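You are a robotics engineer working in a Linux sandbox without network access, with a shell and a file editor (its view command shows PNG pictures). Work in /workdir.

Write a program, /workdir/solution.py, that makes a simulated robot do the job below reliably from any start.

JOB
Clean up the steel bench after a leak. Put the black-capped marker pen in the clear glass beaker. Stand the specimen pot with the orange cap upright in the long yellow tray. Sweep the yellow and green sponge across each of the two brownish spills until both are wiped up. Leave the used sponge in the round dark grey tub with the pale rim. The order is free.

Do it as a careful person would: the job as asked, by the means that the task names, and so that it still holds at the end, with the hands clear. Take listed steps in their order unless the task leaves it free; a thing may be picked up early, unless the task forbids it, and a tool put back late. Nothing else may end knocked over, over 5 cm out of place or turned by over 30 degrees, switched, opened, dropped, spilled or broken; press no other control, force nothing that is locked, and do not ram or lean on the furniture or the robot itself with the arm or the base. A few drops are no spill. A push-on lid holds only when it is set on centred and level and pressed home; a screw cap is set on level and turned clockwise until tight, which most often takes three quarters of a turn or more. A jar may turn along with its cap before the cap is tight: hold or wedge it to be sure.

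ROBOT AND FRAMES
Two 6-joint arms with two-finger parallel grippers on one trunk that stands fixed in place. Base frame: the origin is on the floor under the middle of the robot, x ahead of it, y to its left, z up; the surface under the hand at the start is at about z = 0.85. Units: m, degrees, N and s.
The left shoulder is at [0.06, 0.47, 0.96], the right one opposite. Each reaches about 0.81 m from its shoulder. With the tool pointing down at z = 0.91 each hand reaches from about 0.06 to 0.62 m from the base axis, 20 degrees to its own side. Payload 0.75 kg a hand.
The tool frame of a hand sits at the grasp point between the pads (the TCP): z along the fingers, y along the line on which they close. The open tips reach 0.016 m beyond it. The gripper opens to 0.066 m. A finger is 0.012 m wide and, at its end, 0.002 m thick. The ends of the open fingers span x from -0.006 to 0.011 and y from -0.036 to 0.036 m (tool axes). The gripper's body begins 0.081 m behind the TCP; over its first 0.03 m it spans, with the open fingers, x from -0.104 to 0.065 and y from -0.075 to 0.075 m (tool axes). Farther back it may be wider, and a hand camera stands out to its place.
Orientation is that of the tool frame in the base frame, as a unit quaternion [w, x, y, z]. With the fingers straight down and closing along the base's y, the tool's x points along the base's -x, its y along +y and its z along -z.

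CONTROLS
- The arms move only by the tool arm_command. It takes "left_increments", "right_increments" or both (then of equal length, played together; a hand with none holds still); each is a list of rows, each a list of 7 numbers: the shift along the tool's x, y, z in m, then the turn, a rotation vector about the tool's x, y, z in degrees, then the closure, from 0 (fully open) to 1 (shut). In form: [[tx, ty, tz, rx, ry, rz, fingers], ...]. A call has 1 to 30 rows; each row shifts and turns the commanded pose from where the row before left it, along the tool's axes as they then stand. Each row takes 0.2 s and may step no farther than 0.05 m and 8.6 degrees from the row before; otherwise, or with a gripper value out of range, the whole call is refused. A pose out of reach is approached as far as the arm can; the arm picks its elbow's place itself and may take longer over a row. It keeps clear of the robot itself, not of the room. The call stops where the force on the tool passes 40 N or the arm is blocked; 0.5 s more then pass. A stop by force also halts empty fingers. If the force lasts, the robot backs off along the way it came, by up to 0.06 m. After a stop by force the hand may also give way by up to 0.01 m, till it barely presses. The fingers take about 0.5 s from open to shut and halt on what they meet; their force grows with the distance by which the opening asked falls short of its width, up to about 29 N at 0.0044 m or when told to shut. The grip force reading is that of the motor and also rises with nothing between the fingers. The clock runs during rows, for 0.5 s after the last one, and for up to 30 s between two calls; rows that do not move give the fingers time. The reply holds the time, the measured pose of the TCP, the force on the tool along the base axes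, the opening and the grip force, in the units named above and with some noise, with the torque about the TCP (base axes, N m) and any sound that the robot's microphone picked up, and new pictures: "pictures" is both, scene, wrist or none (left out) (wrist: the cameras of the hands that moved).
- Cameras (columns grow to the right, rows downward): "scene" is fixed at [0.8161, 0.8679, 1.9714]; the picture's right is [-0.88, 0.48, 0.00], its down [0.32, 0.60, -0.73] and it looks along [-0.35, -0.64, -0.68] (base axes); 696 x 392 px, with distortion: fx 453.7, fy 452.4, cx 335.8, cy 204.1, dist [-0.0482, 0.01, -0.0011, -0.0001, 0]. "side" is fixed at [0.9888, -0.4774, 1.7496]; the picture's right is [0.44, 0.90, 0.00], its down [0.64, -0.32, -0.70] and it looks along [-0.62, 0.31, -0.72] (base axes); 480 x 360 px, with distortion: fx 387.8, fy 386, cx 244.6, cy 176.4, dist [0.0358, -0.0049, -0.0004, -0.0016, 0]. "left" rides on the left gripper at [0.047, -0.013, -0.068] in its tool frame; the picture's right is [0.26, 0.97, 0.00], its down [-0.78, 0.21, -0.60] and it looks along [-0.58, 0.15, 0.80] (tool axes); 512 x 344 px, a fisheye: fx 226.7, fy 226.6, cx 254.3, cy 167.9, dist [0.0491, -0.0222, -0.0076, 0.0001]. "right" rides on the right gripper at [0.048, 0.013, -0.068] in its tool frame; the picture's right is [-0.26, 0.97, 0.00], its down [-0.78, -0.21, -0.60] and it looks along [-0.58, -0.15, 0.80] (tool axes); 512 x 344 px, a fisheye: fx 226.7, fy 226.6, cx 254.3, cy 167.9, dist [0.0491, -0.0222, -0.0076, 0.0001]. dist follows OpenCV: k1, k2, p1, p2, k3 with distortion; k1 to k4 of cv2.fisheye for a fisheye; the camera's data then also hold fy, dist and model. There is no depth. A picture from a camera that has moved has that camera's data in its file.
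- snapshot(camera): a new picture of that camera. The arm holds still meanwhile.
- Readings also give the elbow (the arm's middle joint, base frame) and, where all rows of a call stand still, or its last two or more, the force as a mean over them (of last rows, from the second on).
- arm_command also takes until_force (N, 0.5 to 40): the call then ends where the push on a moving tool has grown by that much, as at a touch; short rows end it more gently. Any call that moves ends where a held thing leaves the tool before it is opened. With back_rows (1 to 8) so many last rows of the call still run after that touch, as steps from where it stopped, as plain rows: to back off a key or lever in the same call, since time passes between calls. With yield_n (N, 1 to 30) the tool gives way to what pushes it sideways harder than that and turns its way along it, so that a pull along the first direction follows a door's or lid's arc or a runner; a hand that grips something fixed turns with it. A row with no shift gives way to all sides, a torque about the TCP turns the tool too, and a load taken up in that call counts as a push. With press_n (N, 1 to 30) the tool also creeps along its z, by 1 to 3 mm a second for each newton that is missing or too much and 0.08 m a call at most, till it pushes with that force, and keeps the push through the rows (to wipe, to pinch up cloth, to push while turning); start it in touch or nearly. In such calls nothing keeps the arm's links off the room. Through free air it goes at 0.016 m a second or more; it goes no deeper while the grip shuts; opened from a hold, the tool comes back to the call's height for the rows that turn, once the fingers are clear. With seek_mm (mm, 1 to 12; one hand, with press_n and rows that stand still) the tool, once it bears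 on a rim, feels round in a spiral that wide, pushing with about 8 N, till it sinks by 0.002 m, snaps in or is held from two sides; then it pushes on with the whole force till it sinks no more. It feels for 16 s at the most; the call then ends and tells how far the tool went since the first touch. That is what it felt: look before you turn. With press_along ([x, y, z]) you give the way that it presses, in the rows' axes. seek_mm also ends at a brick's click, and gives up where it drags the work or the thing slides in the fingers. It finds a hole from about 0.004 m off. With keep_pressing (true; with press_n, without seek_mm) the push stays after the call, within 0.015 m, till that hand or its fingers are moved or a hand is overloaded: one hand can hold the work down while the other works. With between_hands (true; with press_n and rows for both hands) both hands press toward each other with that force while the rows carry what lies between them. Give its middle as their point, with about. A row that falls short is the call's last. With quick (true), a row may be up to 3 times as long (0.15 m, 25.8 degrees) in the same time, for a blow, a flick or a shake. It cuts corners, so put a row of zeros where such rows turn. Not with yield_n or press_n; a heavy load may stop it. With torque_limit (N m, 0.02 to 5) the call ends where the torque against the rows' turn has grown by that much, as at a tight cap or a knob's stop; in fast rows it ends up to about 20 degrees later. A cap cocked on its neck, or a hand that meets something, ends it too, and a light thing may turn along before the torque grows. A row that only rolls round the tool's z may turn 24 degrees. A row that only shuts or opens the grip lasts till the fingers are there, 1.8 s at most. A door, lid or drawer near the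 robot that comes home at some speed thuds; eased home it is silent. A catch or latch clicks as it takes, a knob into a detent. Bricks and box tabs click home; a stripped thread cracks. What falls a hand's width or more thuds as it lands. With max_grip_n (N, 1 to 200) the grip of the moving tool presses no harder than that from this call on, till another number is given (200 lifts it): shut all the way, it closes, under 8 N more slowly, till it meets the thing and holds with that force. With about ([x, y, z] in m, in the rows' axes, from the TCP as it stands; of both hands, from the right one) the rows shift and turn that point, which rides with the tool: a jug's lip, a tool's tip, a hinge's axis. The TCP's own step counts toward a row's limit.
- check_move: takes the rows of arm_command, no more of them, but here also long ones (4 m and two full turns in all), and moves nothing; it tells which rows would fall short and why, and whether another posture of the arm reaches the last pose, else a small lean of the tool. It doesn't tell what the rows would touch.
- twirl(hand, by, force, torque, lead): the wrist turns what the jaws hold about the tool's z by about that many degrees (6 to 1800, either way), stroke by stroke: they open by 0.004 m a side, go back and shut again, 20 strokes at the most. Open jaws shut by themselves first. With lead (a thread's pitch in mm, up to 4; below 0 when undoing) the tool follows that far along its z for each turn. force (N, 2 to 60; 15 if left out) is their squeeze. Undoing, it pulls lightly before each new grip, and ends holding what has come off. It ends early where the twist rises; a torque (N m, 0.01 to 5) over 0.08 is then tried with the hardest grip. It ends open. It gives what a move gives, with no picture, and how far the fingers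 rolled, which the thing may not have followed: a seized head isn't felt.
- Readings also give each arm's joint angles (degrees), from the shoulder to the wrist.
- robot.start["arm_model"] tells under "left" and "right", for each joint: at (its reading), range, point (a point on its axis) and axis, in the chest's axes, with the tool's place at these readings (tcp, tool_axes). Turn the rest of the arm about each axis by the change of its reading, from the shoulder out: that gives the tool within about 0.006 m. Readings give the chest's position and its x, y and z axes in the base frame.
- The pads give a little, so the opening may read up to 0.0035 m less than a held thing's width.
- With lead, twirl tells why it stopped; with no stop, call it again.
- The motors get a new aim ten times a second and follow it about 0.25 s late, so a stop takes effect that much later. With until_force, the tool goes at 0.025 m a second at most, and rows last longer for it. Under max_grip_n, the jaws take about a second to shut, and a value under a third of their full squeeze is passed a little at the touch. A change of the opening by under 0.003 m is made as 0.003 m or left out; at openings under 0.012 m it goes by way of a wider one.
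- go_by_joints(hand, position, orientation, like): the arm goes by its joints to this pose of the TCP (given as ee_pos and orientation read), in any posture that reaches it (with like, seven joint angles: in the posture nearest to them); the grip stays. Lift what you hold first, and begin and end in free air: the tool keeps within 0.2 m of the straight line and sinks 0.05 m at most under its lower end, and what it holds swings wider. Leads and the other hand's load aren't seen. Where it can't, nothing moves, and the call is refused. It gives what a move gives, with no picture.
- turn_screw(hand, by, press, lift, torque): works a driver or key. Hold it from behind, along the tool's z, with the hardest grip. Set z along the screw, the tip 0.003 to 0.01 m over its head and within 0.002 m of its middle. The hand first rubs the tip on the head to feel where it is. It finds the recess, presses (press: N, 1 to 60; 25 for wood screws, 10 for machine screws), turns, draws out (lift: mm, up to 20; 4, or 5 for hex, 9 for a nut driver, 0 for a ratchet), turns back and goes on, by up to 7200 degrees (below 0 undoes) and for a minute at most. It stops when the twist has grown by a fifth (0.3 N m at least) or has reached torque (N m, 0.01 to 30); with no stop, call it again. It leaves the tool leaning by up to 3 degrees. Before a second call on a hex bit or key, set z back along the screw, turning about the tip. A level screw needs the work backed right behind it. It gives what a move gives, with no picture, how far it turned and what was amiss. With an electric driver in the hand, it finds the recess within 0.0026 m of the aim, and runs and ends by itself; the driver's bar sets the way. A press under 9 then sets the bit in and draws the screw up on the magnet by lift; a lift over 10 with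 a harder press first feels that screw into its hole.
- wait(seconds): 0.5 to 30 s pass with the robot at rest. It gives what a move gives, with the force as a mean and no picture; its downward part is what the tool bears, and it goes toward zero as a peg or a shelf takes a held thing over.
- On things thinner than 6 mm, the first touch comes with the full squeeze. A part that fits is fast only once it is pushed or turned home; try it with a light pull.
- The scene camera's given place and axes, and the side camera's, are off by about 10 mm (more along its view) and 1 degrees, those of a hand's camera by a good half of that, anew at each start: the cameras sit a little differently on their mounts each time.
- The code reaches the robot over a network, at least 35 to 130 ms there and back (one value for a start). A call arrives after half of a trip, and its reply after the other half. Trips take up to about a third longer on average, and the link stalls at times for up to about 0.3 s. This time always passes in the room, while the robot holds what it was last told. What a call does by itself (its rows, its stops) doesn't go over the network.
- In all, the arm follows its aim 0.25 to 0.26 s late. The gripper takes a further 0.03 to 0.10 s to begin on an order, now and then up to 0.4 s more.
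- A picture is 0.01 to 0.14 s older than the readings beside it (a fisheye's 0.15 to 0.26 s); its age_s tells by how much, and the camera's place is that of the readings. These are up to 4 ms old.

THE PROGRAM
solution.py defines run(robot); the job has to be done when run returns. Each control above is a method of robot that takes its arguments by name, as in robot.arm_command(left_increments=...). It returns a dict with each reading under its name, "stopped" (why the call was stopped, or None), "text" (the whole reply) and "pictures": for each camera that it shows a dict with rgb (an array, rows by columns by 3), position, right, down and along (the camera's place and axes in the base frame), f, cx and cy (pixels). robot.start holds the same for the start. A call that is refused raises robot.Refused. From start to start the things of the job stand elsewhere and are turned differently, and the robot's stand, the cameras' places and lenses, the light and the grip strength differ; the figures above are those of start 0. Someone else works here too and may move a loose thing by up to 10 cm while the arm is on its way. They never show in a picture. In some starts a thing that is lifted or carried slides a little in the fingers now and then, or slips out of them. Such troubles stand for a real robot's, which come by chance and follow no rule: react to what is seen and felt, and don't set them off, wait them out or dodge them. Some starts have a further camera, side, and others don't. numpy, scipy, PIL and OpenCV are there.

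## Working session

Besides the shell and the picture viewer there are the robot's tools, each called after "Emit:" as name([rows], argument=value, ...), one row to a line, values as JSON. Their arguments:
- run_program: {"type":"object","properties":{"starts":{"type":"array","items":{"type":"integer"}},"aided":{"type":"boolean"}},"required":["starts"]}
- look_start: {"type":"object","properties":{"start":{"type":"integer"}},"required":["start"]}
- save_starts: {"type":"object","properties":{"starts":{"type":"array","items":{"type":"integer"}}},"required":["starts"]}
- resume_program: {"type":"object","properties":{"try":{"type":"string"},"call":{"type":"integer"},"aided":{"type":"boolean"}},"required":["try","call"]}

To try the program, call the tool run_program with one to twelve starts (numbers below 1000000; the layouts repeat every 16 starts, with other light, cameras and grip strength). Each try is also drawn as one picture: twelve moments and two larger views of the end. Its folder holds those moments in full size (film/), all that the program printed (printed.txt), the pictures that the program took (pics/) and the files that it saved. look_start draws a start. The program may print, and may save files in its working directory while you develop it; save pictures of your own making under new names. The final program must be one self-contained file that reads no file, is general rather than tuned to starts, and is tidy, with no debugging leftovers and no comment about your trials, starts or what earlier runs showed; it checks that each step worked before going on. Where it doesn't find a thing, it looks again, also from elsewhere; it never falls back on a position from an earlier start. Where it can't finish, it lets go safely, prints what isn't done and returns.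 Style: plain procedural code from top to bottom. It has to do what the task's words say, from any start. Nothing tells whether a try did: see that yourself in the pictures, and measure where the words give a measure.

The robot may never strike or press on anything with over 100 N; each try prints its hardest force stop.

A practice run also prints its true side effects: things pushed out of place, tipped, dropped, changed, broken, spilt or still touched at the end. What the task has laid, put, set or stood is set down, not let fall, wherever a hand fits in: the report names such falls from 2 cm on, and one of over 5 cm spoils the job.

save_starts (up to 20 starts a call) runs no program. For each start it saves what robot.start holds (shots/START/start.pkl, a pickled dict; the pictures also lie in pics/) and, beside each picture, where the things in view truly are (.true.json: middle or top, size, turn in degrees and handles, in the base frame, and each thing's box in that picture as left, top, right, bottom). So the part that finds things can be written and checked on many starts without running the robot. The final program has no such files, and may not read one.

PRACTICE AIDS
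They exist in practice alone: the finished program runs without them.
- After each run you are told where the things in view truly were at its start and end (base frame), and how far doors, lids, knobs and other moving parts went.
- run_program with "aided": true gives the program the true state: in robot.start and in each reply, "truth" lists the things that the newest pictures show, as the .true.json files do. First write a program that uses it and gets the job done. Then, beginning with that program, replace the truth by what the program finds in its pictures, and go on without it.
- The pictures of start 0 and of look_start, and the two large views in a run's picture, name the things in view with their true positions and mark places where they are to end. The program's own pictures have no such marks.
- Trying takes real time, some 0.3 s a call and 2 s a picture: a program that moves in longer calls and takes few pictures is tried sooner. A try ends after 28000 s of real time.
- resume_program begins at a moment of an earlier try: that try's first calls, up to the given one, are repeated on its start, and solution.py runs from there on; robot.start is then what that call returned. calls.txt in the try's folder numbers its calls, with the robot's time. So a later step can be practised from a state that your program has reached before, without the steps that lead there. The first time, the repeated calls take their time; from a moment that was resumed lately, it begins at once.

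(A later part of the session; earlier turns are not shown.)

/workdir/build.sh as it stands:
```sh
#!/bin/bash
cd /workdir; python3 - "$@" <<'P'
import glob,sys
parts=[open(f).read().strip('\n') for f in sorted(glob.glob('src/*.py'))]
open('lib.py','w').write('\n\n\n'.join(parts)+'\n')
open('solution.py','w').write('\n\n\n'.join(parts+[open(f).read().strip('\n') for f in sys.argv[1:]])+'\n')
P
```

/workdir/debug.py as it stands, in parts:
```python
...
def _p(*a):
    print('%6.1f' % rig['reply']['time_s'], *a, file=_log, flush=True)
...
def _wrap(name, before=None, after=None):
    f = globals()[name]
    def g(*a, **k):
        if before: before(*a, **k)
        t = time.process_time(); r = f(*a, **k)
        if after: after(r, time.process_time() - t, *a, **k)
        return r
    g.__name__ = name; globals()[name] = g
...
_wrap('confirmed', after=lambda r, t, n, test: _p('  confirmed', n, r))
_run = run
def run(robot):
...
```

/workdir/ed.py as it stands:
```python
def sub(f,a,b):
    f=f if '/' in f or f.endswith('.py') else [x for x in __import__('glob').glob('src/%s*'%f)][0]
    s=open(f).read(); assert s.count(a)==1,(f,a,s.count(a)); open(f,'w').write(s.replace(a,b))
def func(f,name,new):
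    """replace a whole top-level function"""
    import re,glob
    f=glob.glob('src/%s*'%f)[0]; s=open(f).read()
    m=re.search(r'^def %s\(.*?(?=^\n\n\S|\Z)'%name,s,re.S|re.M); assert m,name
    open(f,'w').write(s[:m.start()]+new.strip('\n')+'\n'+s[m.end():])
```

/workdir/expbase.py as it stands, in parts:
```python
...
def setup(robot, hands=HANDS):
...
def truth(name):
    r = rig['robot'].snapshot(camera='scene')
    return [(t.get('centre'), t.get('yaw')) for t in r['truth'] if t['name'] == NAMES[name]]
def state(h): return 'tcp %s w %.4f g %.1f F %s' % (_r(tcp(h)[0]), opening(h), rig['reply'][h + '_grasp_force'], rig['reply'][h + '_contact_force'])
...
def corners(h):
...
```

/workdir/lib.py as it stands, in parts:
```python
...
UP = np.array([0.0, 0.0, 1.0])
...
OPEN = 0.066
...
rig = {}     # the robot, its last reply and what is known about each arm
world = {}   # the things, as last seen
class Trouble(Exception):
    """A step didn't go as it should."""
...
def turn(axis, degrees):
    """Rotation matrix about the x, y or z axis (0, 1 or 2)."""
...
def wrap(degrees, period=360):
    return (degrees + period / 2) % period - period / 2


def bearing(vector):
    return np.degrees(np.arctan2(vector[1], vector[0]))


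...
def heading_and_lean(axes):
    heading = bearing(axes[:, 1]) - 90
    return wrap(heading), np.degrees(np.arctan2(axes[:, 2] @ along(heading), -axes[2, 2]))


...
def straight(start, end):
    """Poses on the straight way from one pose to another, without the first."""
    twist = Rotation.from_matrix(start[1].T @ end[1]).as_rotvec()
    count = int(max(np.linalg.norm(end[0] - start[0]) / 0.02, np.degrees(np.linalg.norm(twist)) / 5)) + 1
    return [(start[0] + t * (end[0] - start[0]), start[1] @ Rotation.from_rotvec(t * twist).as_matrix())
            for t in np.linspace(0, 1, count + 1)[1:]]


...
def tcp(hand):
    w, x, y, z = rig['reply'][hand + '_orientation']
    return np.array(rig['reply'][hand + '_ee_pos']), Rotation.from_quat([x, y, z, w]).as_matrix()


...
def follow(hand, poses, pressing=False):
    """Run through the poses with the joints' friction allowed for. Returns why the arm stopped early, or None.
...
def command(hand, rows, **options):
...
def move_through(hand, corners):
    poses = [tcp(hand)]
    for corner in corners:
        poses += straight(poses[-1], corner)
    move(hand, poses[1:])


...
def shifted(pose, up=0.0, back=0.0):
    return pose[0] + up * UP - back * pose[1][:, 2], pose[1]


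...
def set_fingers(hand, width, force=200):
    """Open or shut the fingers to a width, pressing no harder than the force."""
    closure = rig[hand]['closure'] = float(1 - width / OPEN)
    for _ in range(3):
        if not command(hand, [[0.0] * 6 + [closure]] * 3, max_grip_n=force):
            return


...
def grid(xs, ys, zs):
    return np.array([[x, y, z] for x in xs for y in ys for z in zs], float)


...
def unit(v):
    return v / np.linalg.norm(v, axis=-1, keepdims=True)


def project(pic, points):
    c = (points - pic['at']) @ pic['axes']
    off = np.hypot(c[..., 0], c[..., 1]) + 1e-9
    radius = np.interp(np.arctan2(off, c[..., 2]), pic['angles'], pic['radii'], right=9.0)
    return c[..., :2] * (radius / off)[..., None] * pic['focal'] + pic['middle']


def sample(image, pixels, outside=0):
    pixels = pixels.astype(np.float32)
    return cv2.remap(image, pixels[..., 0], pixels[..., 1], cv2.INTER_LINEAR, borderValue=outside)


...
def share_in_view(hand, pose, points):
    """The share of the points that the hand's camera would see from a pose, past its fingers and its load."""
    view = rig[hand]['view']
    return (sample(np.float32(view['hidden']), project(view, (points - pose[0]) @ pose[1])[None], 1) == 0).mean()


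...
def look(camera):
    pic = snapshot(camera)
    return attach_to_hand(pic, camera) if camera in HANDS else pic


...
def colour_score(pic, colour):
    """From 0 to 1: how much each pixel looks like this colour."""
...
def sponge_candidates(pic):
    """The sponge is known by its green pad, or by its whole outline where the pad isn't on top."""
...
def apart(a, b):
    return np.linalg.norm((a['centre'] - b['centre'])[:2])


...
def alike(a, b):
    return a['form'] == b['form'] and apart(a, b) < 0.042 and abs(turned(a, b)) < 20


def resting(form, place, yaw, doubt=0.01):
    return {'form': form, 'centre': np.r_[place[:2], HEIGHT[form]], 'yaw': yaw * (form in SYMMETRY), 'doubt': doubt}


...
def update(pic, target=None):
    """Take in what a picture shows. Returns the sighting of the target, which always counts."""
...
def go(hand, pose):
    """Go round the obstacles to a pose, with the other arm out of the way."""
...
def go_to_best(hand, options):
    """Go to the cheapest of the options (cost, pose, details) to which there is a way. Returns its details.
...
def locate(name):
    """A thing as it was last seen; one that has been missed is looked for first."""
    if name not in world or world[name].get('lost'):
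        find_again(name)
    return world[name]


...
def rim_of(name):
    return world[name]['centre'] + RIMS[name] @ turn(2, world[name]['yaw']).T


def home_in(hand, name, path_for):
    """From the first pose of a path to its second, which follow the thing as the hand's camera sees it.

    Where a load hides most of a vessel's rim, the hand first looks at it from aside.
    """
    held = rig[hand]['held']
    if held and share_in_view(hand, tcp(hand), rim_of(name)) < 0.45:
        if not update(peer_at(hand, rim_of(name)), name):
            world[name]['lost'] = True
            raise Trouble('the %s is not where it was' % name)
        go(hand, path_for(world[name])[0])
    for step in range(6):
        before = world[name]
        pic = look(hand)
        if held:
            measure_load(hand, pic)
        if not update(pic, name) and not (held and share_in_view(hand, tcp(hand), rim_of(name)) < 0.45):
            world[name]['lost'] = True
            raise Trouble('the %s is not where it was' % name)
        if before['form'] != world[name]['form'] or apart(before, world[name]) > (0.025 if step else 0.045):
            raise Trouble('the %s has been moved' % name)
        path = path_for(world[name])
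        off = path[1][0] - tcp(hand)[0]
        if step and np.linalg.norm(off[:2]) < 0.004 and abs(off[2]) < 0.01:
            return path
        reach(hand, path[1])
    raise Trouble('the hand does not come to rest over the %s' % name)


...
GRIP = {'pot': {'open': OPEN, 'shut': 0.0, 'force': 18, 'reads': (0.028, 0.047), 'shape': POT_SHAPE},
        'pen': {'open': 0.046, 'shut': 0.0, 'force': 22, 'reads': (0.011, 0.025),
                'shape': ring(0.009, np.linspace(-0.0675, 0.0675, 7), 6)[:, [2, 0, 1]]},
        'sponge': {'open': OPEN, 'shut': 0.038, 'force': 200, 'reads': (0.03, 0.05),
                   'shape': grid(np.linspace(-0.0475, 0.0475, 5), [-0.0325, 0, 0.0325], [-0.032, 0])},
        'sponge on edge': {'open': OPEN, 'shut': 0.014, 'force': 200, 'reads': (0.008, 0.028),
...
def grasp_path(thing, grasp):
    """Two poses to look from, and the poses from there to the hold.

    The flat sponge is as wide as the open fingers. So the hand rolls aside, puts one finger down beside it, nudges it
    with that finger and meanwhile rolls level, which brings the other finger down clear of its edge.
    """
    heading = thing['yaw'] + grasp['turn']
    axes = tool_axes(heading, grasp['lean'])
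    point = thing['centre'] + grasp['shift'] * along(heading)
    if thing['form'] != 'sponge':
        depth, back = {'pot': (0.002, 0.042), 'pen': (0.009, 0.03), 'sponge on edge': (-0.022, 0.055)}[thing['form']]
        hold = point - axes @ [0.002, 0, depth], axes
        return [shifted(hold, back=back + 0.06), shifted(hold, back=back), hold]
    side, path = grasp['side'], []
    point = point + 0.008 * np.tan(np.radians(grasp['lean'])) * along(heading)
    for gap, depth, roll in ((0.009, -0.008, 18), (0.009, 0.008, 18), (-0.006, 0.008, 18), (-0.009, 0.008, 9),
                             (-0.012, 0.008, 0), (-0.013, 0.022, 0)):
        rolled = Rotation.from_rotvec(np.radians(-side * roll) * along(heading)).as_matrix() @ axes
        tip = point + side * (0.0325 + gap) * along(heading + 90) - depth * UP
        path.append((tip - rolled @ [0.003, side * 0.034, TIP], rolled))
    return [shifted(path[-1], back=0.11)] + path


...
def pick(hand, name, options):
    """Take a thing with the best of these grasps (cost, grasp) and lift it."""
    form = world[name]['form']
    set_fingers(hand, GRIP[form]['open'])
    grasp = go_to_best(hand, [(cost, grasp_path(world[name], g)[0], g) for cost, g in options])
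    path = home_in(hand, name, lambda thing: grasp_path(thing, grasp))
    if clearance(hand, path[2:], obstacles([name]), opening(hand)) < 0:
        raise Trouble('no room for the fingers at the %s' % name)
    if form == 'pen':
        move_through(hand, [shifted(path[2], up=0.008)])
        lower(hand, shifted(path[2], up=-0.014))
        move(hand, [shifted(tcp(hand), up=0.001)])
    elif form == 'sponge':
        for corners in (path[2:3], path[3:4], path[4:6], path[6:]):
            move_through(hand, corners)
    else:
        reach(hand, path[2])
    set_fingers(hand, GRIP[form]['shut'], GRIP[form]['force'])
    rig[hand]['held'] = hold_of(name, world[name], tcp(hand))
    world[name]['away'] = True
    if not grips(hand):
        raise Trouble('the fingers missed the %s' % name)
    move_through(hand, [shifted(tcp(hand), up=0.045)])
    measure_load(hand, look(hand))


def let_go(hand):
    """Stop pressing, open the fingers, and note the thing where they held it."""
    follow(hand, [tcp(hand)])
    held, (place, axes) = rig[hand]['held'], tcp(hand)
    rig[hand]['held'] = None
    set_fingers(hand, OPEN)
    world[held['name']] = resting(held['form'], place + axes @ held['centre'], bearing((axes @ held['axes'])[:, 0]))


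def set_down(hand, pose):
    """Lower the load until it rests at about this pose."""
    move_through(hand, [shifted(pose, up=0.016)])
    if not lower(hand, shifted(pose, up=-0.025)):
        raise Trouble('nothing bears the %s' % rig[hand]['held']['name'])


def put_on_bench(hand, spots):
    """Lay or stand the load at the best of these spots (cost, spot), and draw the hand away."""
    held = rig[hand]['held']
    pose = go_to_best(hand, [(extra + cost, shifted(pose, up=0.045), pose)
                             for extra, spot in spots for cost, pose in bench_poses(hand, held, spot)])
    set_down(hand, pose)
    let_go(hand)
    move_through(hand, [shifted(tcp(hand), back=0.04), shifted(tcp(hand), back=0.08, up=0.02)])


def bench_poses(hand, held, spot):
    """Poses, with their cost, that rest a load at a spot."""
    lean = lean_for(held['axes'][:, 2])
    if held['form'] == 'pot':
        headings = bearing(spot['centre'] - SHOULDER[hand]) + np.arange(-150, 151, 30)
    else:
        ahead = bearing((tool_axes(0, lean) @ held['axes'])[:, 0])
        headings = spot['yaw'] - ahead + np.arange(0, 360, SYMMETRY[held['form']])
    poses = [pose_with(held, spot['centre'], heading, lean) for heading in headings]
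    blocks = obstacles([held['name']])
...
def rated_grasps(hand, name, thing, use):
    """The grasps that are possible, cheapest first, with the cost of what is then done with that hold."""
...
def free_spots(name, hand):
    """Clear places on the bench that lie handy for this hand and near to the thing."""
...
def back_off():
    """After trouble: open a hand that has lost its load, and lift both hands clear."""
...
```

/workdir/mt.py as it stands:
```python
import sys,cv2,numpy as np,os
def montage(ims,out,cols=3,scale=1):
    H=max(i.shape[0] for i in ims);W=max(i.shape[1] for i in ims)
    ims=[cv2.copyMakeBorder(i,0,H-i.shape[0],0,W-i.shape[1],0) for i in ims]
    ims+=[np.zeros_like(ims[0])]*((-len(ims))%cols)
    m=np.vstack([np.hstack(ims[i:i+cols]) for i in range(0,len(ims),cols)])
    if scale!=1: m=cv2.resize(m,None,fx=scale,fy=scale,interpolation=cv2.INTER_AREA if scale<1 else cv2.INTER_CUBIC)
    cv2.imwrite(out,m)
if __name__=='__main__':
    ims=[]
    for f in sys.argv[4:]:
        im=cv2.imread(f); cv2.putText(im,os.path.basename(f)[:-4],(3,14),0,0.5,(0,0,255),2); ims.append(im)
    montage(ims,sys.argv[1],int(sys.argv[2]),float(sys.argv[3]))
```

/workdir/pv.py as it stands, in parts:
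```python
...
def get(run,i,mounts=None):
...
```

```bash
cd /workdir; cat > t11.py <<'EOF'
import sys,numpy as np,lib as S
from pv import get
run=sys.argv[1]
for i in map(int,sys.argv[2:]):
    p=get(run,i); h=p['hand']; place,axes=S.tcp(h); hd,lean=S.heading_and_lean(axes)
    S.world['sponge'].pop('away',None)
    fits=[f for f in S.sponge_candidates(p) if f['support']>0.5]
    for f in fits[:1]:
        T=S.turn(2,hd)
        tips=[np.round(1000*((place+axes@[0.003,s*0.034,S.TIP])-f['centre'])@f['axes']*[1,1,1],1) for s in (-1,1)]
        print(i,f['form'],'sup %.2f view %.2f'%(f['support'],f['in_view']),'yaw-heading %.1f'%S.wrap(f['yaw']-hd,180),'tips in sponge frame',tips[0],tips[1],'tilt %.1f'%np.degrees(np.arccos(f['axes'][2,2])))
EOF
python3 t11.py 020_start6 0 1 2 3 4; python3 pv.py plain x0.8 020_start6 0 1 2 3 4 5
```

```text
0 sponge sup 1.00 view 1.00 yaw-heading 0.3 tips in sponge frame [ 0.3 40.8  4.5] [  0.6 -22.8  28.5] tilt 3.2
1 sponge sup 0.99 view 1.00 yaw-heading 0.2 tips in sponge frame [ -2.9  43.2 -10.6] [ -2.4 -20.3  13.7] tilt 3.2
2 sponge sup 1.00 view 0.95 yaw-heading -1.4 tips in sponge frame [ -1.4  32.7 -10.2] [  0.8 -30.8  13.9] tilt 3.6
3 sponge sup 0.99 view 0.88 yaw-heading -5.9 tips in sponge frame [  0.4  33.5 -13.1] [  7.4 -34.1 -10. ] tilt 2.6
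4 sponge sup 0.97 view 0.86 yaw-heading -5.0 tips in sponge frame [  1.5  33.9 -31.8] [  7.4 -33.8 -28.9] tilt 2.4
```

View /workdir/v/a.png

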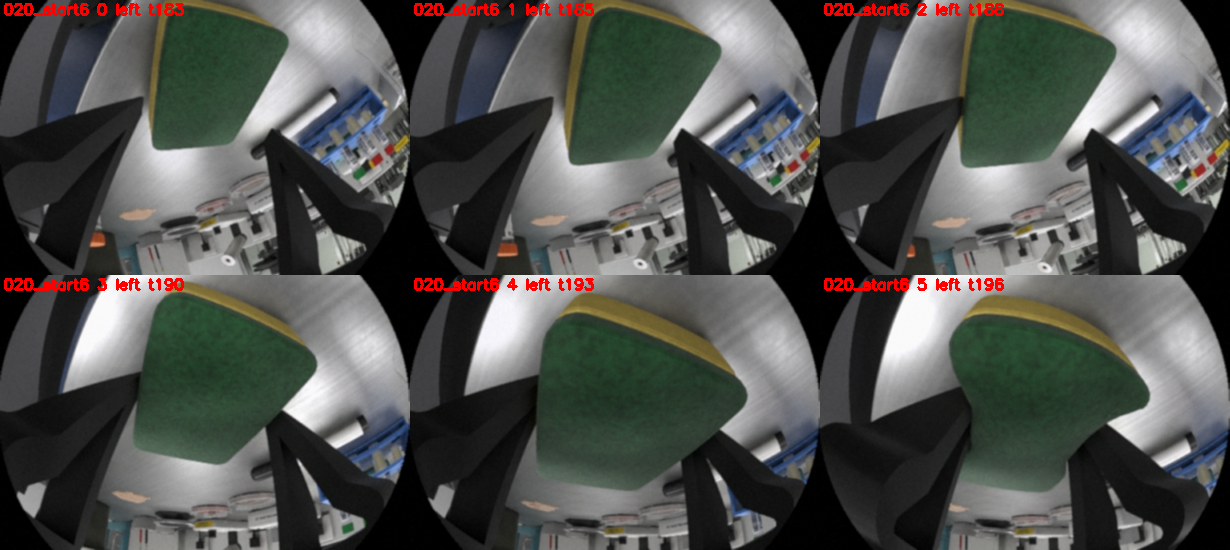

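```bash
cd /workdir; cat > r2.py <<'EOF'
from ed import *
sub('80', """    for gap, depth, roll in ((0.009, -0.008, 18), (0.009, 0.008, 18), (-0.006, 0.008, 18), (-0.009, 0.008, 9),
                             (-0.012, 0.008, 0), (-0.013, 0.022, 0)):""", """    for gap, depth, roll in ((0.008, -0.008, 18), (0.008, 0.008, 18), (-0.0015, 0.008, 16), (-0.001, 0.008, 9),
                             (-0.001, 0.008, 0), (-0.001, 0.019, 0)):""")
sub('80', """        for corners in (path[2:3], path[3:4], path[4:6], path[6:]):
            move_through(hand, corners)
""", """        for stage in range(2, len(path)):
            move_through(hand, [grasp_path(world[name], grasp)[stage]])
            update(look(hand), name)
""")
sub('80', """        if not update(pic, name) and not (held and share_in_view(hand, tcp(hand), rim_of(name)) < 0.45):
            world[name]['lost'] = True
            raise Trouble('the %s is not where it was' % name)
        if before['form'] != world[name]['form'] or apart(before, world[name]) > (0.025 if step else 0.045):
            raise Trouble('the %s has been moved' % name)
        path = path_for(world[name])
        off = path[1][0] - tcp(hand)[0]
        if step and np.linalg.norm(off[:2]) < 0.004 and abs(off[2]) < 0.01:
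""", """        if not update(pic, name) and not (held and share_in_view(hand, tcp(hand), rim_of(name)) < 0.45):
            world[name]['lost'] = True
            raise Trouble('the %s is not where it was' % name)
        if not alike(before, world[name]) or (step and apart(before, world[name]) > 0.025):
            raise Trouble('the %s has been moved' % name)
        path = path_for(world[name])
        off = path[1][0] - tcp(hand)[0]
        if step and np.linalg.norm(off[:2]) < 0.002 + 0.002 * step and abs(off[2]) < 0.01:
""")
func('80', 'let_go', '''
def let_go(hand):
    """Stop pressing, open the fingers, and note the thing where they held it."""
    follow(hand, [tcp(hand)])
    held, (place, axes) = rig[hand]['held'], tcp(hand)
    rig[hand]['held'] = None
    set_fingers(hand, OPEN)
    world[held['name']] = resting(held['form'], place + axes @ held['centre'], bearing((axes @ held['axes'])[:, 0]))


def sponge_clings(hand):
    """Whether foam shows right at a fingertip or fills much of the picture, and isn't the sponge lying below."""
    pic, (place, axes) = look(hand), tcp(hand)
    foam = np.float32(colour_score(pic, 'foam') > 0.55)
    beside = place + grid([0.003], [-0.03, 0.03], [0.012, 0.016, 0.02]) @ axes.T
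    touching = sample(cv2.blur(foam, (7, 7)), project(pic, beside)[None]).max() > 0.5
    return (foam.mean() > 0.1 or touching) and not update(pic, 'sponge')


def shed_sponge(hand):
    """Let the sponge go. Foam catches on a finger that is drawn off slowly, so the hand is snatched away."""
    held, low = rig[hand]['held'], tcp(hand)
    let_go(hand)
    for twist in (12, -12, 20, -20, None):
        away = 0.1 * unit(UP @ tcp(hand)[1] - UP)
        command(hand, [[*away.tolist(), 0.0, 0.0, 0.0, 0.0], [0.0] * 7], quick=True)
        if not sponge_clings(hand):
            return
        if twist:
            follow(hand, straight(tcp(hand), low) + straight(low, (low[0], turn(2, twist) @ low[1])), True)
    set_fingers(hand, GRIP[held['form']]['shut'])
    rig[hand]['held'] = held
    world['sponge']['away'] = True
    raise Trouble('the sponge clings to the fingers')
''')
sub('80', """    let_go(hand)
    move_through(hand, [shifted(tcp(hand), back=0.04), shifted(tcp(hand), back=0.08, up=0.02)])
""", """    if held['name'] == 'sponge':
        shed_sponge(hand)
    else:
        let_go(hand)
        move_through(hand, [shifted(tcp(hand), back=0.04), shifted(tcp(hand), back=0.08, up=0.02)])
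""")
sub('90', """    let_go(hand)
    world['sponge']['lost'] = True
    move_through(hand, [path[1], path[0]])
""", """    shed_sponge(hand)
    world['sponge']['lost'] = True
    move_through(hand, [path[0]])
""")
sub('debug.py', "_run = run", "_wrap('sponge_clings', after=lambda r, t, h: _p('  clings', r))\n_run = run")
EOF
python3 r2.py
cat > exp.py <<'EOF'
def experiment(robot):
    h = 'left'
    setup(robot, [h])
    for k in range(7):
        try:
            options = rated_grasps(h, 'sponge', locate('sponge'), lambda h, held: 0.0)
            lean, side = (20, 0, 28, 10, 28, 20, 10)[k], (1, -1)[k % 2]
            options = sorted([(c + abs(g['lean'] - lean) / 3 + 2 * (g.get('side') != side), g) for c, g in options], key=lambda o: o[0])
            if not options: break
            _p('CYCLE', k, world['sponge']['form'], truth('sponge'))
            pick(h, 'sponge', options)
            _p('  lifted', state(h)[:50], corners(h))
            spots = free_spots('sponge', h)
            held = rig[h]['held']
            pose = go_to_best(h, [(0.1 * i + cost + abs(wrap(heading_and_lean(pose[1])[0] - heading_and_lean(tcp(h)[1])[0])) / 30, shifted(pose, up=0.045), pose) for i, spot in enumerate(spots) for cost, pose in bench_poses(h, held, spot)])
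            if k % 2 == 0: set_down(h, pose)
            _p('  RELEASE', 'air' if k % 2 else 'bench')
            shed_sponge(h)
            _p('  BACK', state(h)[:50], corners(h))
        except Trouble as t:
            back_off()
EOF
cat >> expbase.py <<'EOF'
_wrap('sponge_clings', after=lambda r, t, h: _p('  truly', corners(h)))
EOF
./build.sh debug.py expbase.py exp.py; python3 -c "import solution"; rm -f log.txt
```

```text
(no output)
```

Emit:
run_program(starts=[5,6,7,8,12,14], aided=true)

```text
start 5: the program ran to its end; ended at 381 s after 319 calls; force stops 0; side effects: sponge was laid on the spill, not wiped over it; picture: runs/021_start5/film.png
truly, at the start (base frame, m): marker pen middle [0.442, 0.175, 0.859], turned 114.0 degrees; lab beaker middle [0.42, 0.335, 0.897], turned -84.0 degrees; specimen pot middle [0.255, -0.08, 0.884], turned 90.0 degrees; drip tray top [0.297, 0.407, 0.854], turned 95.0 degrees; sponge middle [0.304, 0.155, 0.866]; waste tub middle [0.335, -0.471, 0.92], turned -58.0 degrees; wire loop middle [0.531, -0.422, 0.96], turned 90.0 degrees; wire loop middle [0.531, -0.378, 0.96], turned 90.0 degrees; pot cap middle [0.255, -0.08, 0.915], turned 90.0 degrees; tube cap middle [0.517, 0.202, 0.948], turned -99.0 degrees; incubator switch middle [0.6, -0.65, 1.111], turned to 0.0 degrees (shut 0.0, open 90.0); tube cap middle [0.517, 0.238, 0.948], turned -110.0 degrees; loop stand middle [0.525, -0.4, 0.872], turned -90.0 degrees; tube cap middle [0.553, 0.166, 0.948], turned -66.0 degrees; sample tube middle [0.517, 0.202, 0.903], turned -99.0 degrees; tube cap middle [0.553, 0.238, 0.948], turned -77.0 degrees
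truly, at the end (base frame, m): marker pen middle [0.442, 0.175, 0.859], turned 114.0 degrees; lab beaker middle [0.42, 0.335, 0.897], turned -84.0 degrees; specimen pot middle [0.255, -0.08, 0.884], turned 90.0 degrees; drip tray top [0.297, 0.407, 0.854], turned 95.0 degrees; sponge middle [0.244, 0.153, 0.866]; waste tub middle [0.335, -0.471, 0.92], turned -58.0 degrees; pot cap middle [0.255, -0.08, 0.915], turned 90.0 degrees; tube cap middle [0.517, 0.202, 0.948], turned -99.0 degrees; sample tube middle [0.517, 0.202, 0.903], turned -99.0 degrees; tube cap middle [0.517, 0.238, 0.948], turned -110.0 degrees; yellow drip tray middle [0.297, 0.406, 0.871], turned 95.0 degrees; sample tube middle [0.517, 0.238, 0.903], turned -110.0 degrees; tube cap middle [0.553, 0.166, 0.948], turned -66.0 degrees; blue tube rack middle [0.535, 0.22, 0.875], turned -90.0 degrees; sample tube middle [0.553, 0.166, 0.903], turned -66.0 degrees; tube cap middle [0.553, 0.238, 0.948], turned -77.0 degrees
truly, parts that move: incubator switch turns from 0 (shut) to 90 (open) degrees: 0 at the start, 0 to 0 on the way, 0 at the end

start 6: the program ran to its end; ended at 381 s after 334 calls; force stops 0; side effects: sponge was laid on the spill, not wiped over it; picture: runs/021_start6/film.png
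truly, at the start (base frame, m): marker pen middle [0.419, 0.162, 0.859], turned -92.0 degrees; lab beaker middle [0.373, 0.305, 0.897], turned 41.0 degrees; specimen pot middle [0.255, -0.08, 0.884], turned 90.0 degrees; drip tray top [0.299, 0.473, 0.854], turned 144.0 degrees; sponge middle [0.292, 0.135, 0.866]; waste tub middle [0.324, -0.398, 0.92], turned -98.0 degrees; wire loop middle [0.531, -0.422, 0.96], turned 90.0 degrees; tube cap middle [0.517, 0.202, 0.948], turned -99.0 degrees; tube cap middle [0.517, 0.238, 0.948], turned -110.0 degrees; wire loop middle [0.531, -0.378, 0.96], turned 90.0 degrees; tube cap middle [0.553, 0.166, 0.948], turned -66.0 degrees; tube cap middle [0.553, 0.238, 0.948], turned -77.0 degrees; tube cap middle [0.553, 0.274, 0.948], turned -88.0 degrees; incubator switch middle [0.6, -0.65, 1.111], turned to 0.0 degrees (shut 0.0, open 90.0); sample tube middle [0.517, 0.202, 0.903], turned -99.0 degrees; sample tube middle [0.517, 0.238, 0.903], turned -110.0 degrees
truly, at the end (base frame, m): marker pen middle [0.419, 0.162, 0.859], turned -92.0 degrees; lab beaker middle [0.373, 0.305, 0.897], turned 41.0 degrees; specimen pot middle [0.255, -0.08, 0.884], turned 90.0 degrees; drip tray top [0.299, 0.473, 0.854], turned 144.0 degrees; sponge middle [0.276, 0.143, 0.866]; waste tub middle [0.324, -0.398, 0.92], turned -98.0 degrees; pot cap middle [0.255, -0.08, 0.915], turned 90.0 degrees; tube cap middle [0.517, 0.202, 0.948], turned -99.0 degrees; sample tube middle [0.517, 0.202, 0.903], turned -99.0 degrees; tube cap middle [0.517, 0.238, 0.948], turned -110.0 degrees; sample tube middle [0.517, 0.238, 0.903], turned -110.0 degrees; tube cap middle [0.553, 0.166, 0.948], turned -66.0 degrees; blue tube rack middle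 [0.535, 0.22, 0.875], turned -90.0 degrees; sample tube middle [0.553, 0.166, 0.903], turned -66.0 degrees; tube cap middle [0.553, 0.238, 0.948], turned -77.0 degrees; sample tube middle [0.553, 0.238, 0.903], turned -77.0 degrees
truly, parts that move: incubator switch turns from 0 (shut) to 90 (open) degrees: 0 at the start, 0 to 0 on the way, 0 at the end

start 7: the program ran to its end; ended at 335 s after 310 calls; force stops 0; side effects: sponge was laid on the spill, not wiped over it; picture: runs/021_start7/film.png
truly, at the start (base frame, m): marker pen middle [0.511, 0.071, 0.859], turned -70.0 degrees; lab beaker middle [0.518, 0.272, 0.897], turned -121.0 degrees; specimen pot middle [0.355, -0.18, 0.884], turned 90.0 degrees; drip tray top [0.362, 0.316, 0.854], turned 68.0 degrees; sponge middle [0.396, 0.077, 0.866]; waste tub middle [0.43, -0.472, 0.92], turned 83.0 degrees; pot cap middle [0.355, -0.18, 0.915], turned 90.0 degrees; yellow drip tray middle [0.361, 0.315, 0.871], turned 68.0 degrees; pot cap middle [0.62, 0.58, 0.915], turned -85.0 degrees; specimen pot middle [0.62, 0.58, 0.884], turned -85.0 degrees
truly, at the end (base frame, m): marker pen middle [0.511, 0.071, 0.859], turned -70.0 degrees; lab beaker middle [0.518, 0.272, 0.897], turned -121.0 degrees; specimen pot middle [0.355, -0.18, 0.884], turned 90.0 degrees; drip tray top [0.362, 0.316, 0.854], turned 68.0 degrees; sponge middle [0.651, 0.431, 0.866]; waste tub middle [0.43, -0.472, 0.92], turned 83.0 degrees; outfeed button middle [0.75, 0.54, 0.897], slid to -0.0 (shut 0.0, open 0.003); white tube rack middle [0.633, 0.285, 0.875], turned -92.0 degrees; sample track button middle [0.75, 0.595, 0.897], slid to -0.0 (shut 0.0, open 0.003); emergency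 stop knob middle [0.833, 0.545, 0.918], slid to 0.0 (shut 0.0, open 0.008); tube cap middle [0.653, 0.174, 0.948], turned -88.0 degrees; reset button middle [0.783, 0.623, 0.897], slid to -0.0 (shut 0.0, open 0.003); petri dish lid middle [0.79, 0.265, 0.861], turned -15.0 degrees; sample tube middle [0.653, 0.174, 0.903], turned -88.0 degrees; yellow agar dish middle [0.79, 0.265, 0.857], turned -15.0 degrees; tube cap middle [0.617, 0.138, 0.948], turned -110.0 degrees
truly, parts that move: turntable disc turns from 0 (shut) to 360 (open) degrees: 0 at the start, 0 to 0 on the way, 0 at the end; top bench unit drawer slides from 0 (shut) to 475 (open) mm: 0 at the start, 0 to 0 on the way, 0 at the end; emergency stop knob slides from 0 (shut) to 8 (open) mm: 0 at the start, 0 to 0 on the way, 0 at the end; outfeed button slides from 0 (shut) to 3 (open) mm: -0 at the start, -0 to -0 on the way, -0 at the end; sample track button slides from 0 (shut) to 3 (open) mm: -0 at the start, -0 to -0 on the way, -0 at the end; reset button slides from 0 (shut) to 3 (open) mm: -0 at the start, -0 to -0 on the way, -0 at the end; streaking lane button slides from 0 (shut) to 3 (open) mm: -0 at the start, -0 to -0 on the way, -0 at the end; tube carousel button slides from 0 (shut) to 3 (open) mm: -0 at the start, -0 to -0 on the way, -0 at the end

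start 8: the program ran to its end; ended at 344 s after 305 calls; force stops 0; side effects: sponge was laid on the spill, not wiped over it; picture: runs/021_start8/film.png
truly, at the start (base frame, m): marker pen middle [0.459, 0.075, 0.859], turned -7.0 degrees; lab beaker middle [0.433, 0.225, 0.897], turned 132.0 degrees; specimen pot middle [0.305, -0.13, 0.884], turned 90.0 degrees; drip tray top [0.388, 0.418, 0.854], turned -112.0 degrees; sponge middle [0.303, 0.194, 0.866]; waste tub middle [0.385, -0.485, 0.92], turned -107.0 degrees; pot cap middle [0.305, -0.13, 0.915], turned 90.0 degrees; yellow drip tray middle [0.388, 0.42, 0.871], turned -112.0 degrees; pot cap middle [0.57, 0.63, 0.915], turned -85.0 degrees; specimen pot middle [0.57, 0.63, 0.884], turned -85.0 degrees; white tube rack middle [0.585, 0.36, 0.875], turned -90.0 degrees; tube cap middle [0.567, 0.188, 0.948], turned -110.0 degrees; tube cap middle [0.603, 0.224, 0.948], turned -88.0 degrees
truly, at the end (base frame, m): marker pen middle [0.459, 0.075, 0.859], turned -7.0 degrees; lab beaker middle [0.433, 0.225, 0.897], turned 132.0 degrees; specimen pot middle [0.305, -0.13, 0.884], turned 90.0 degrees; drip tray top [0.388, 0.418, 0.854], turned -112.0 degrees; sponge middle [0.585, 0.451, 0.866]; waste tub middle [0.385, -0.485, 0.92], turned -107.0 degrees; white tube rack middle [0.587, 0.314, 0.875], turned -90.0 degrees; pot cap middle [0.57, 0.63, 0.915], turned -85.0 degrees; outfeed button middle [0.7, 0.59, 0.897], slid to -0.0 (shut 0.0, open 0.003); specimen pot middle [0.57, 0.63, 0.884], turned -85.0 degrees; yellow drip tray middle [0.388, 0.42, 0.871], turned -112.0 degrees; petri dish lid middle [0.74, 0.315, 0.861], turned -15.0 degrees; yellow agar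 dish middle [0.74, 0.315, 0.857], turned -15.0 degrees; tube cap middle [0.603, 0.216, 0.948], turned -89.0 degrees; sample track button middle [0.7, 0.645, 0.897], slid to -0.0 (shut 0.0, open 0.003); sample tube middle [0.603, 0.216, 0.903], turned -89.0 degrees
truly, parts that move: incubator switch turns from 0 (shut) to 90 (open) degrees: 0 at the start, 0 to 0 on the way, 0 at the end; turntable disc turns from 0 (shut) to 360 (open) degrees: 0 at the start, 0 to 0 on the way, 0 at the end; outfeed button slides from 0 (shut) to 3 (open) mm: -0 at the start, -0 to -0 on the way, -0 at the end; sample track button slides from 0 (shut) to 3 (open) mm: -0 at the start, -0 to -0 on the way, -0 at the end; top bench unit drawer slides from 0 (shut) to 475 (open) mm: 0 at the start, 0 to 0 on the way, 0 at the end; emergency stop knob slides from 0 (shut) to 8 (open) mm: 0 at the start, 0 to 0 on the way, 0 at the end; reset button slides from 0 (shut) to 3 (open) mm: -0 at the start, -0 to -0 on the way, -0 at the end; streaking lane button slides from 0 (shut) to 3 (open) mm: -0 at the start, -0 to -0 on the way, -0 at the end

start 12: the program ran to its end; ended at 377 s after 313 calls; force stops 0; side effects: sponge was laid on the spill, not wiped over it; picture: runs/021_start12/film.png
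truly, at the start (base frame, m): marker pen middle [0.394, 0.204, 0.859], turned 90.0 degrees; lab beaker middle [0.475, 0.27, 0.897], turned 55.0 degrees; specimen pot middle [0.305, -0.03, 0.884], turned 90.0 degrees; drip tray top [0.353, 0.534, 0.854], turned -74.0 degrees; sponge middle [0.314, 0.276, 0.866]; waste tub middle [0.383, -0.422, 0.92], turned 24.0 degrees; pot cap middle [0.305, -0.03, 0.915], turned 90.0 degrees; tube cap middle [0.567, 0.252, 0.948], turned -99.0 degrees; tube cap middle [0.567, 0.288, 0.948], turned -110.0 degrees; wire loop middle [0.581, -0.372, 0.96], turned 90.0 degrees; incubator switch middle [0.65, -0.6, 1.111], turned to 0.0 degrees (shut 0.0, open 90.0); wire loop middle [0.581, -0.328, 0.96], turned 90.0 degrees; tube cap middle [0.603, 0.216, 0.948], turned -66.0 degrees; sample tube middle [0.567, 0.252, 0.903], turned -99.0 degrees; tube cap middle [0.603, 0.288, 0.948], turned -77.0 degrees; sample tube middle [0.567, 0.288, 0.903], turned -110.0 degrees
truly, at the end (base frame, m): marker pen middle [0.394, 0.204, 0.859], turned 90.0 degrees; lab beaker middle [0.475, 0.27, 0.897], turned 55.0 degrees; specimen pot middle [0.305, -0.03, 0.884], turned 90.0 degrees; drip tray top [0.353, 0.534, 0.854], turned -74.0 degrees; sponge middle [0.317, 0.141, 0.866]; waste tub middle [0.383, -0.422, 0.92], turned 24.0 degrees; pot cap middle [0.305, -0.03, 0.915], turned 90.0 degrees; tube cap middle [0.567, 0.252, 0.948], turned -99.0 degrees; sample tube middle [0.567, 0.252, 0.903], turned -99.0 degrees; tube cap middle [0.567, 0.288, 0.948], turned -110.0 degrees; petri dish lid middle [0.585, 0.065, 0.861], turned -65.0 degrees; tube cap middle [0.603, 0.216, 0.948], turned -66.0 degrees; sample tube middle [0.567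, 0.288, 0.903], turned -110.0 degrees; chocolate agar dish middle [0.585, 0.065, 0.857], turned -65.0 degrees; sample tube middle [0.603, 0.216, 0.903], turned -66.0 degrees; blue tube rack middle [0.585, 0.27, 0.875], turned -90.0 degrees
truly, parts that move: incubator switch turns from 0 (shut) to 90 (open) degrees: 0 at the start, 0 to 0 on the way, 0 at the end

start 14: the program ran to its end; ended at 372 s after 314 calls; force stops 0; side effects: sponge was laid on the spill, not wiped over it; picture: runs/021_start14/film.png
truly, at the start (base frame, m): marker pen middle [0.413, 0.129, 0.859], turned -68.0 degrees; lab beaker middle [0.431, 0.424, 0.897], turned 66.0 degrees; specimen pot middle [0.255, -0.08, 0.884], turned 90.0 degrees; drip tray top [0.282, 0.395, 0.854], turned 76.0 degrees; sponge middle [0.266, 0.125, 0.866]; waste tub middle [0.331, -0.529, 0.92], turned 133.0 degrees; tube cap middle [0.517, 0.202, 0.948], turned -99.0 degrees; tube cap middle [0.517, 0.238, 0.948], turned -110.0 degrees; wire loop middle [0.531, -0.422, 0.96], turned 90.0 degrees; wire loop middle [0.531, -0.378, 0.96], turned 90.0 degrees; tube cap middle [0.553, 0.166, 0.948], turned -66.0 degrees; tube cap middle [0.553, 0.238, 0.948], turned -77.0 degrees; tube cap middle [0.553, 0.274, 0.948], turned -88.0 degrees; sample tube middle [0.517, 0.202, 0.903], turned -99.0 degrees; incubator switch middle [0.6, -0.65, 1.111], turned to 0.0 degrees (shut 0.0, open 90.0); sample tube middle [0.517, 0.238, 0.903], turned -110.0 degrees
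truly, at the end (base frame, m): marker pen middle [0.413, 0.129, 0.859], turned -68.0 degrees; lab beaker middle [0.431, 0.424, 0.897], turned 66.0 degrees; specimen pot middle [0.255, -0.08, 0.884], turned 90.0 degrees; drip tray top [0.282, 0.395, 0.854], turned 76.0 degrees; sponge middle [0.279, 0.129, 0.866]; waste tub middle [0.331, -0.529, 0.92], turned 133.0 degrees; pot cap middle [0.255, -0.08, 0.915], turned 90.0 degrees; tube cap middle [0.517, 0.202, 0.948], turned -99.0 degrees; sample tube middle [0.517, 0.202, 0.903], turned -99.0 degrees; tube cap middle [0.517, 0.238, 0.948], turned -110.0 degrees; yellow drip tray middle [0.282, 0.394, 0.871], turned 76.0 degrees; sample tube middle [0.517, 0.238, 0.903], turned -110.0 degrees; tube cap middle [0.553, 0.166, 0.948], turned -66.0 degrees; sample tube middle [0.553, 0.166, 0.903], turned -66.0 degrees; blue tube rack middle [0.535, 0.22, 0.875], turned -90.0 degrees; tube cap middle [0.553, 0.238, 0.948], turned -77.0 degrees
truly, parts that move: incubator switch turns from 0 (shut) to 90 (open) degrees: 0 at the start, 0 to 0 on the way, 0 at the end
```

```bash
cd /workdir; cat > cy.sh <<'EOF'
for s in "$@"; do echo == $s; awk '/ pic /{p=$3} /lifted|BACK|TROUBLE|chose .*side|RELEASE|clings True|FIND/{print $0 " p" p}' runs/$s/log.txt | sed "s/<run_path>.Trouble: //; s/\([0-9]\.[0-9][0-9][0-9]\)[0-9]*/\1/g; s/ F \[[^z]*z/ z/; s/, /,/g; s/'//g; s/shift: 0.0,//; s/,cost: [0-9.]*} cost [0-9.]*//; s/{turn: [0-9]*,//; s/\[\[.*\],\(\[[^]]*\]\)\]/\1/; s/ top [0-9.]*//; s/ g [0-9.]* *F* *z/ z/; s/chose//" | tr -s ' ' | awk '/lean:/{printf "\n%s", $0; next} {$1=""; printf " |%s", $0}' | sed 's/ tcp//g; s/ w 0.06[0-9]//; s/RELEASE //; s/ p[0-9]* |/ |/g' | cut -c1-220; echo; done
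EOF
chmod +x cy.sh; ./cy.sh 021_start5 021_start6 021_start7 021_start8 021_start12 021_start14
```

```text
== 021_start5

 12.0 lean: 20,side: 1 | lifted [0.298,0.155,0.923] w 0.039 z 0.911 [-2,0,-12] | bench | BACK [0.302,0.166,0.955] z 0.866 [13,-1,-89] p10
 63.5 lean: 0,side: -1 | lifted [0.313,0.148,0.923] w 0.039 z 0.910 [-3,-1,-14] | air | BACK [0.274,0.151,1.018] z 0.866 [-4,1,-152] p20
 113.0 lean: 28,side: 1 | lifted [0.266,0.154,0.922] w 0.039 z 0.910 [0,1,-13] | bench | BACK [0.272,0.174,0.951] z 0.866 [24,2,-85] p29
 163.7 lean: 10,side: -1 | lifted [0.285,0.146,0.923] w 0.039 z 0.911 [-2,0,-13] | air | BACK [0.270,0.158,1.019] z 0.866 [7,5,-153] p39
 212.1 lean: 28,side: 1 | lifted [0.267,0.150,0.924] w 0.039 z 0.913 [0,1,-11] | bench | BACK [0.273,0.175,0.953] z 0.866 [22,1,-87] p49
 277.1 lean: 20,side: -1 | lifted [0.267,0.148,0.924] w 0.039 z 0.909 [2,2,-15] | air | BACK [0.277,0.133,1.011] z 0.866 [21,3,-146] p58
 325.3 lean: 10,side: 1 | lifted [0.268,0.149,0.923] w 0.039 z 0.910 [-2,-1,-14] | bench | BACK [0.274,0.159,0.956] z 0.866 [6,-30,-90] p68

== 021_start6

 10.2 lean: 20,side: 1 | lifted [0.290,0.137,0.919] w 0.038 z 0.910 [-1,-10,-10] | bench | BACK [0.258,0.141,0.952] z 0.866 [15,-9,-87] p11
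 67.5 lean: 0,side: -1 | lifted [0.271,0.153,0.925] w 0.039 z 0.911 [-2,-6,-14] | air | BACK [0.280,0.151,1.011] z 0.866 [-10,-6,-145] p21
 116.7 lean: 28,side: 1 | lifted [0.276,0.144,0.920] w 0.039 z 0.911 [-3,-11,-10] | bench | BACK [0.253,0.139,0.953] z 0.866 [19,-13,-87] p31
 171.9 lean: 10,side: -1 | lifted [0.270,0.154,0.918] w 0.038 z 0.905 [-1,-9,-13] | air | BACK [0.267,0.182,1.020] z 0.866 [3,-16,-154] p41
 219.7 lean: 28,side: 1 | lifted [0.281,0.172,0.919] w 0.039 z 0.910 [-4,-11,-9] | bench | BACK [0.257,0.166,0.945] z 0.866 [16,-8,-79] p51
 277.7 lean: 20,side: -1 | lifted [0.267,0.183,0.922] w 0.039 z 0.911 [-3,-10,-11] | air | BACK [0.262,0.168,1.006] z 0.866 [21,-10,-141] p61
 326.5 lean: 10,side: 1 | lifted [0.287,0.175,0.920] w 0.039 z 0.909 [-2,-8,-11] | bench | BACK [0.272,0.147,0.948] z 0.866 [0,-5,-82] p71

== 021_start7

 15.6 lean: 20,side: 1 | lifted [0.386,0.072,0.921] w 0.039 z 0.910 [-2,0,-12] | bench | BACK [0.627,0.427,0.937] z 0.866 [5,-2,-72] p10
 69.9 lean: 20,side: -1 | lifted [0.641,0.430,0.940] w 0.039 z 0.920 [1,-1,-20] | air | BACK [0.629,0.424,1.002] z 0.866 [12,2,-136] p20
 113.3 lean: 28,side: 1 | lifted [0.638,0.417,0.934] w 0.039 z 0.921 [3,-2,-13] | bench | BACK [0.620,0.437,0.944] z 0.866 [-6,-5,-79] p29
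 159.2 lean: 20,side: -1 | lifted [0.622,0.446,0.936] w 0.039 z 0.919 [0,-1,-17] | air | BACK [0.631,0.428,1.006] z 0.866 [15,-3,-141] p39
 202.4 lean: 28,side: 1 | lifted [0.642,0.419,0.938] w 0.039 z 0.921 [3,-1,-17] | bench | BACK [0.617,0.436,0.957] z 0.866 [23,-4,-92] p48
 245.0 lean: 20,side: -1 | TROUBLE the sponge slipped out of the fingers | FIND sponge p56
 297.9 lean: 20,side: -1 | TROUBLE the sponge slipped out of the fingers p68

== 021_start8

 16.4 lean: 20,side: -1 | lifted [0.312,0.207,0.921] w 0.039 z 0.910 [2,-6,-12] | bench | clings True | clings True | clings True | clings True | clings True | TROUBLE the sponge clings to the fingers | TROUBLE the spong
 115.5 lean: 28,side: -1 | lifted [0.503,0.465,0.924] w 0.039 z 0.911 [2,0,-13] | bench | BACK [0.572,0.466,0.946] z 0.866 [20,1,-81] p29
 169.3 lean: 10,side: 1 | lifted [0.594,0.466,0.926] w 0.039 z 0.916 [0,-1,-10] | air | BACK [0.583,0.474,1.019] z 0.866 [16,-3,-154] p38
 210.3 lean: 28,side: 1 | lifted [0.609,0.471,0.927] w 0.039 z 0.908 [-3,-3,-19] | bench | BACK [0.571,0.469,0.954] z 0.866 [14,0,-89] p48
 261.1 lean: 20,side: -1 | lifted [0.577,0.486,0.923] w 0.039 z 0.915 [0,-2,-9] | air | BACK [0.580,0.469,0.999] z 0.866 [8,0,-134] p57
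 300.3 lean: 10,side: 1 | lifted [0.594,0.461,0.926] w 0.039 z 0.912 [-1,-1,-15] | bench | BACK [0.583,0.448,0.948] z 0.866 [2,1,-83] p66

== 021_start12

 11.4 lean: 20,side: 1 | lifted [0.314,0.274,0.932] w 0.038 z 0.913 [-2,0,-19] | bench | BACK [0.331,0.345,0.962] z 0.866 [13,-5,-97] p11
 67.5 lean: 0,side: -1 | lifted [0.325,0.324,0.924] w 0.037 z 0.912 [-7,5,-13] | air | BACK [0.324,0.322,1.012] z 0.866 [-7,8,-146] p21
 121.1 lean: 28,side: 1 | lifted [0.333,0.330,0.918] w 0.038 z 0.912 [-3,-14,-7] | bench | BACK [0.313,0.311,0.948] z 0.866 [8,-30,-83] p31
 184.0 lean: 10,side: -1 | lifted [0.351,0.289,0.930] w 0.038 z 0.914 [-5,1,-16] | air | BACK [0.322,0.336,1.020] z 0.866 [4,11,-155] p41
 238.8 lean: 28,side: 1 | lifted [0.33,0.332,0.920] w 0.037 z 0.913 [-3,-14,-8] | bench | BACK [0.314,0.307,0.952] z 0.866 [22,-7,-86] p51
 305.9 lean: 20,side: -1 | TROUBLE the sponge has been moved p52
 320.4 lean: 10,side: 1 | lifted [0.338,0.325,0.925] w 0.039 z 0.911 [-3,-9,-14] | bench | BACK [0.326,0.147,0.951] z 0.866 [-5,10,-85] p62

== 021_start14

 10.0 lean: 20,side: 1 | lifted [0.263,0.110,0.927] w 0.039 z 0.914 [3,7,-14] | bench | BACK [0.259,0.127,0.955] z 0.866 [18,9,-89] p10
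 66.4 lean: 0,side: -1 | lifted [0.285,0.126,0.924] w 0.039 z 0.912 [-3,6,-12] | air | BACK [0.278,0.116,1.007] z 0.866 [-8,8,-141] p20
 119.4 lean: 28,side: 1 | lifted [0.280,0.132,0.922] w 0.039 z 0.909 [0,-4,-14] | bench | BACK [0.296,0.115,0.957] z 0.866 [22,1,-91] p29
 174.6 lean: 10,side: -1 | lifted [0.277,0.123,0.924] w 0.039 z 0.912 [0,6,-12] | air | BACK [0.270,0.122,1.006] z 0.866 [11,2,-141] p38
 223.6 lean: 28,side: 1 | lifted [0.286,0.124,0.923] w 0.039 z 0.910 [0,-4,-14] | bench | BACK [0.292,0.114,0.948] z 0.866 [18,-3,-83] p47
 281.4 lean: 20,side: -1 | lifted [0.277,0.121,0.929] w 0.039 z 0.914 [0,8,-15] | air | BACK [0.260,0.122,1.015] z 0.866 [19,8,-149] p56
 324.9 lean: 10,side: 1 | lifted [0.277,0.109,0.927] w 0.039 z 0.911 [-1,7,-16] | bench | BACK [0.268,0.127,0.957] z 0.866 [9,6,-91] p65
```

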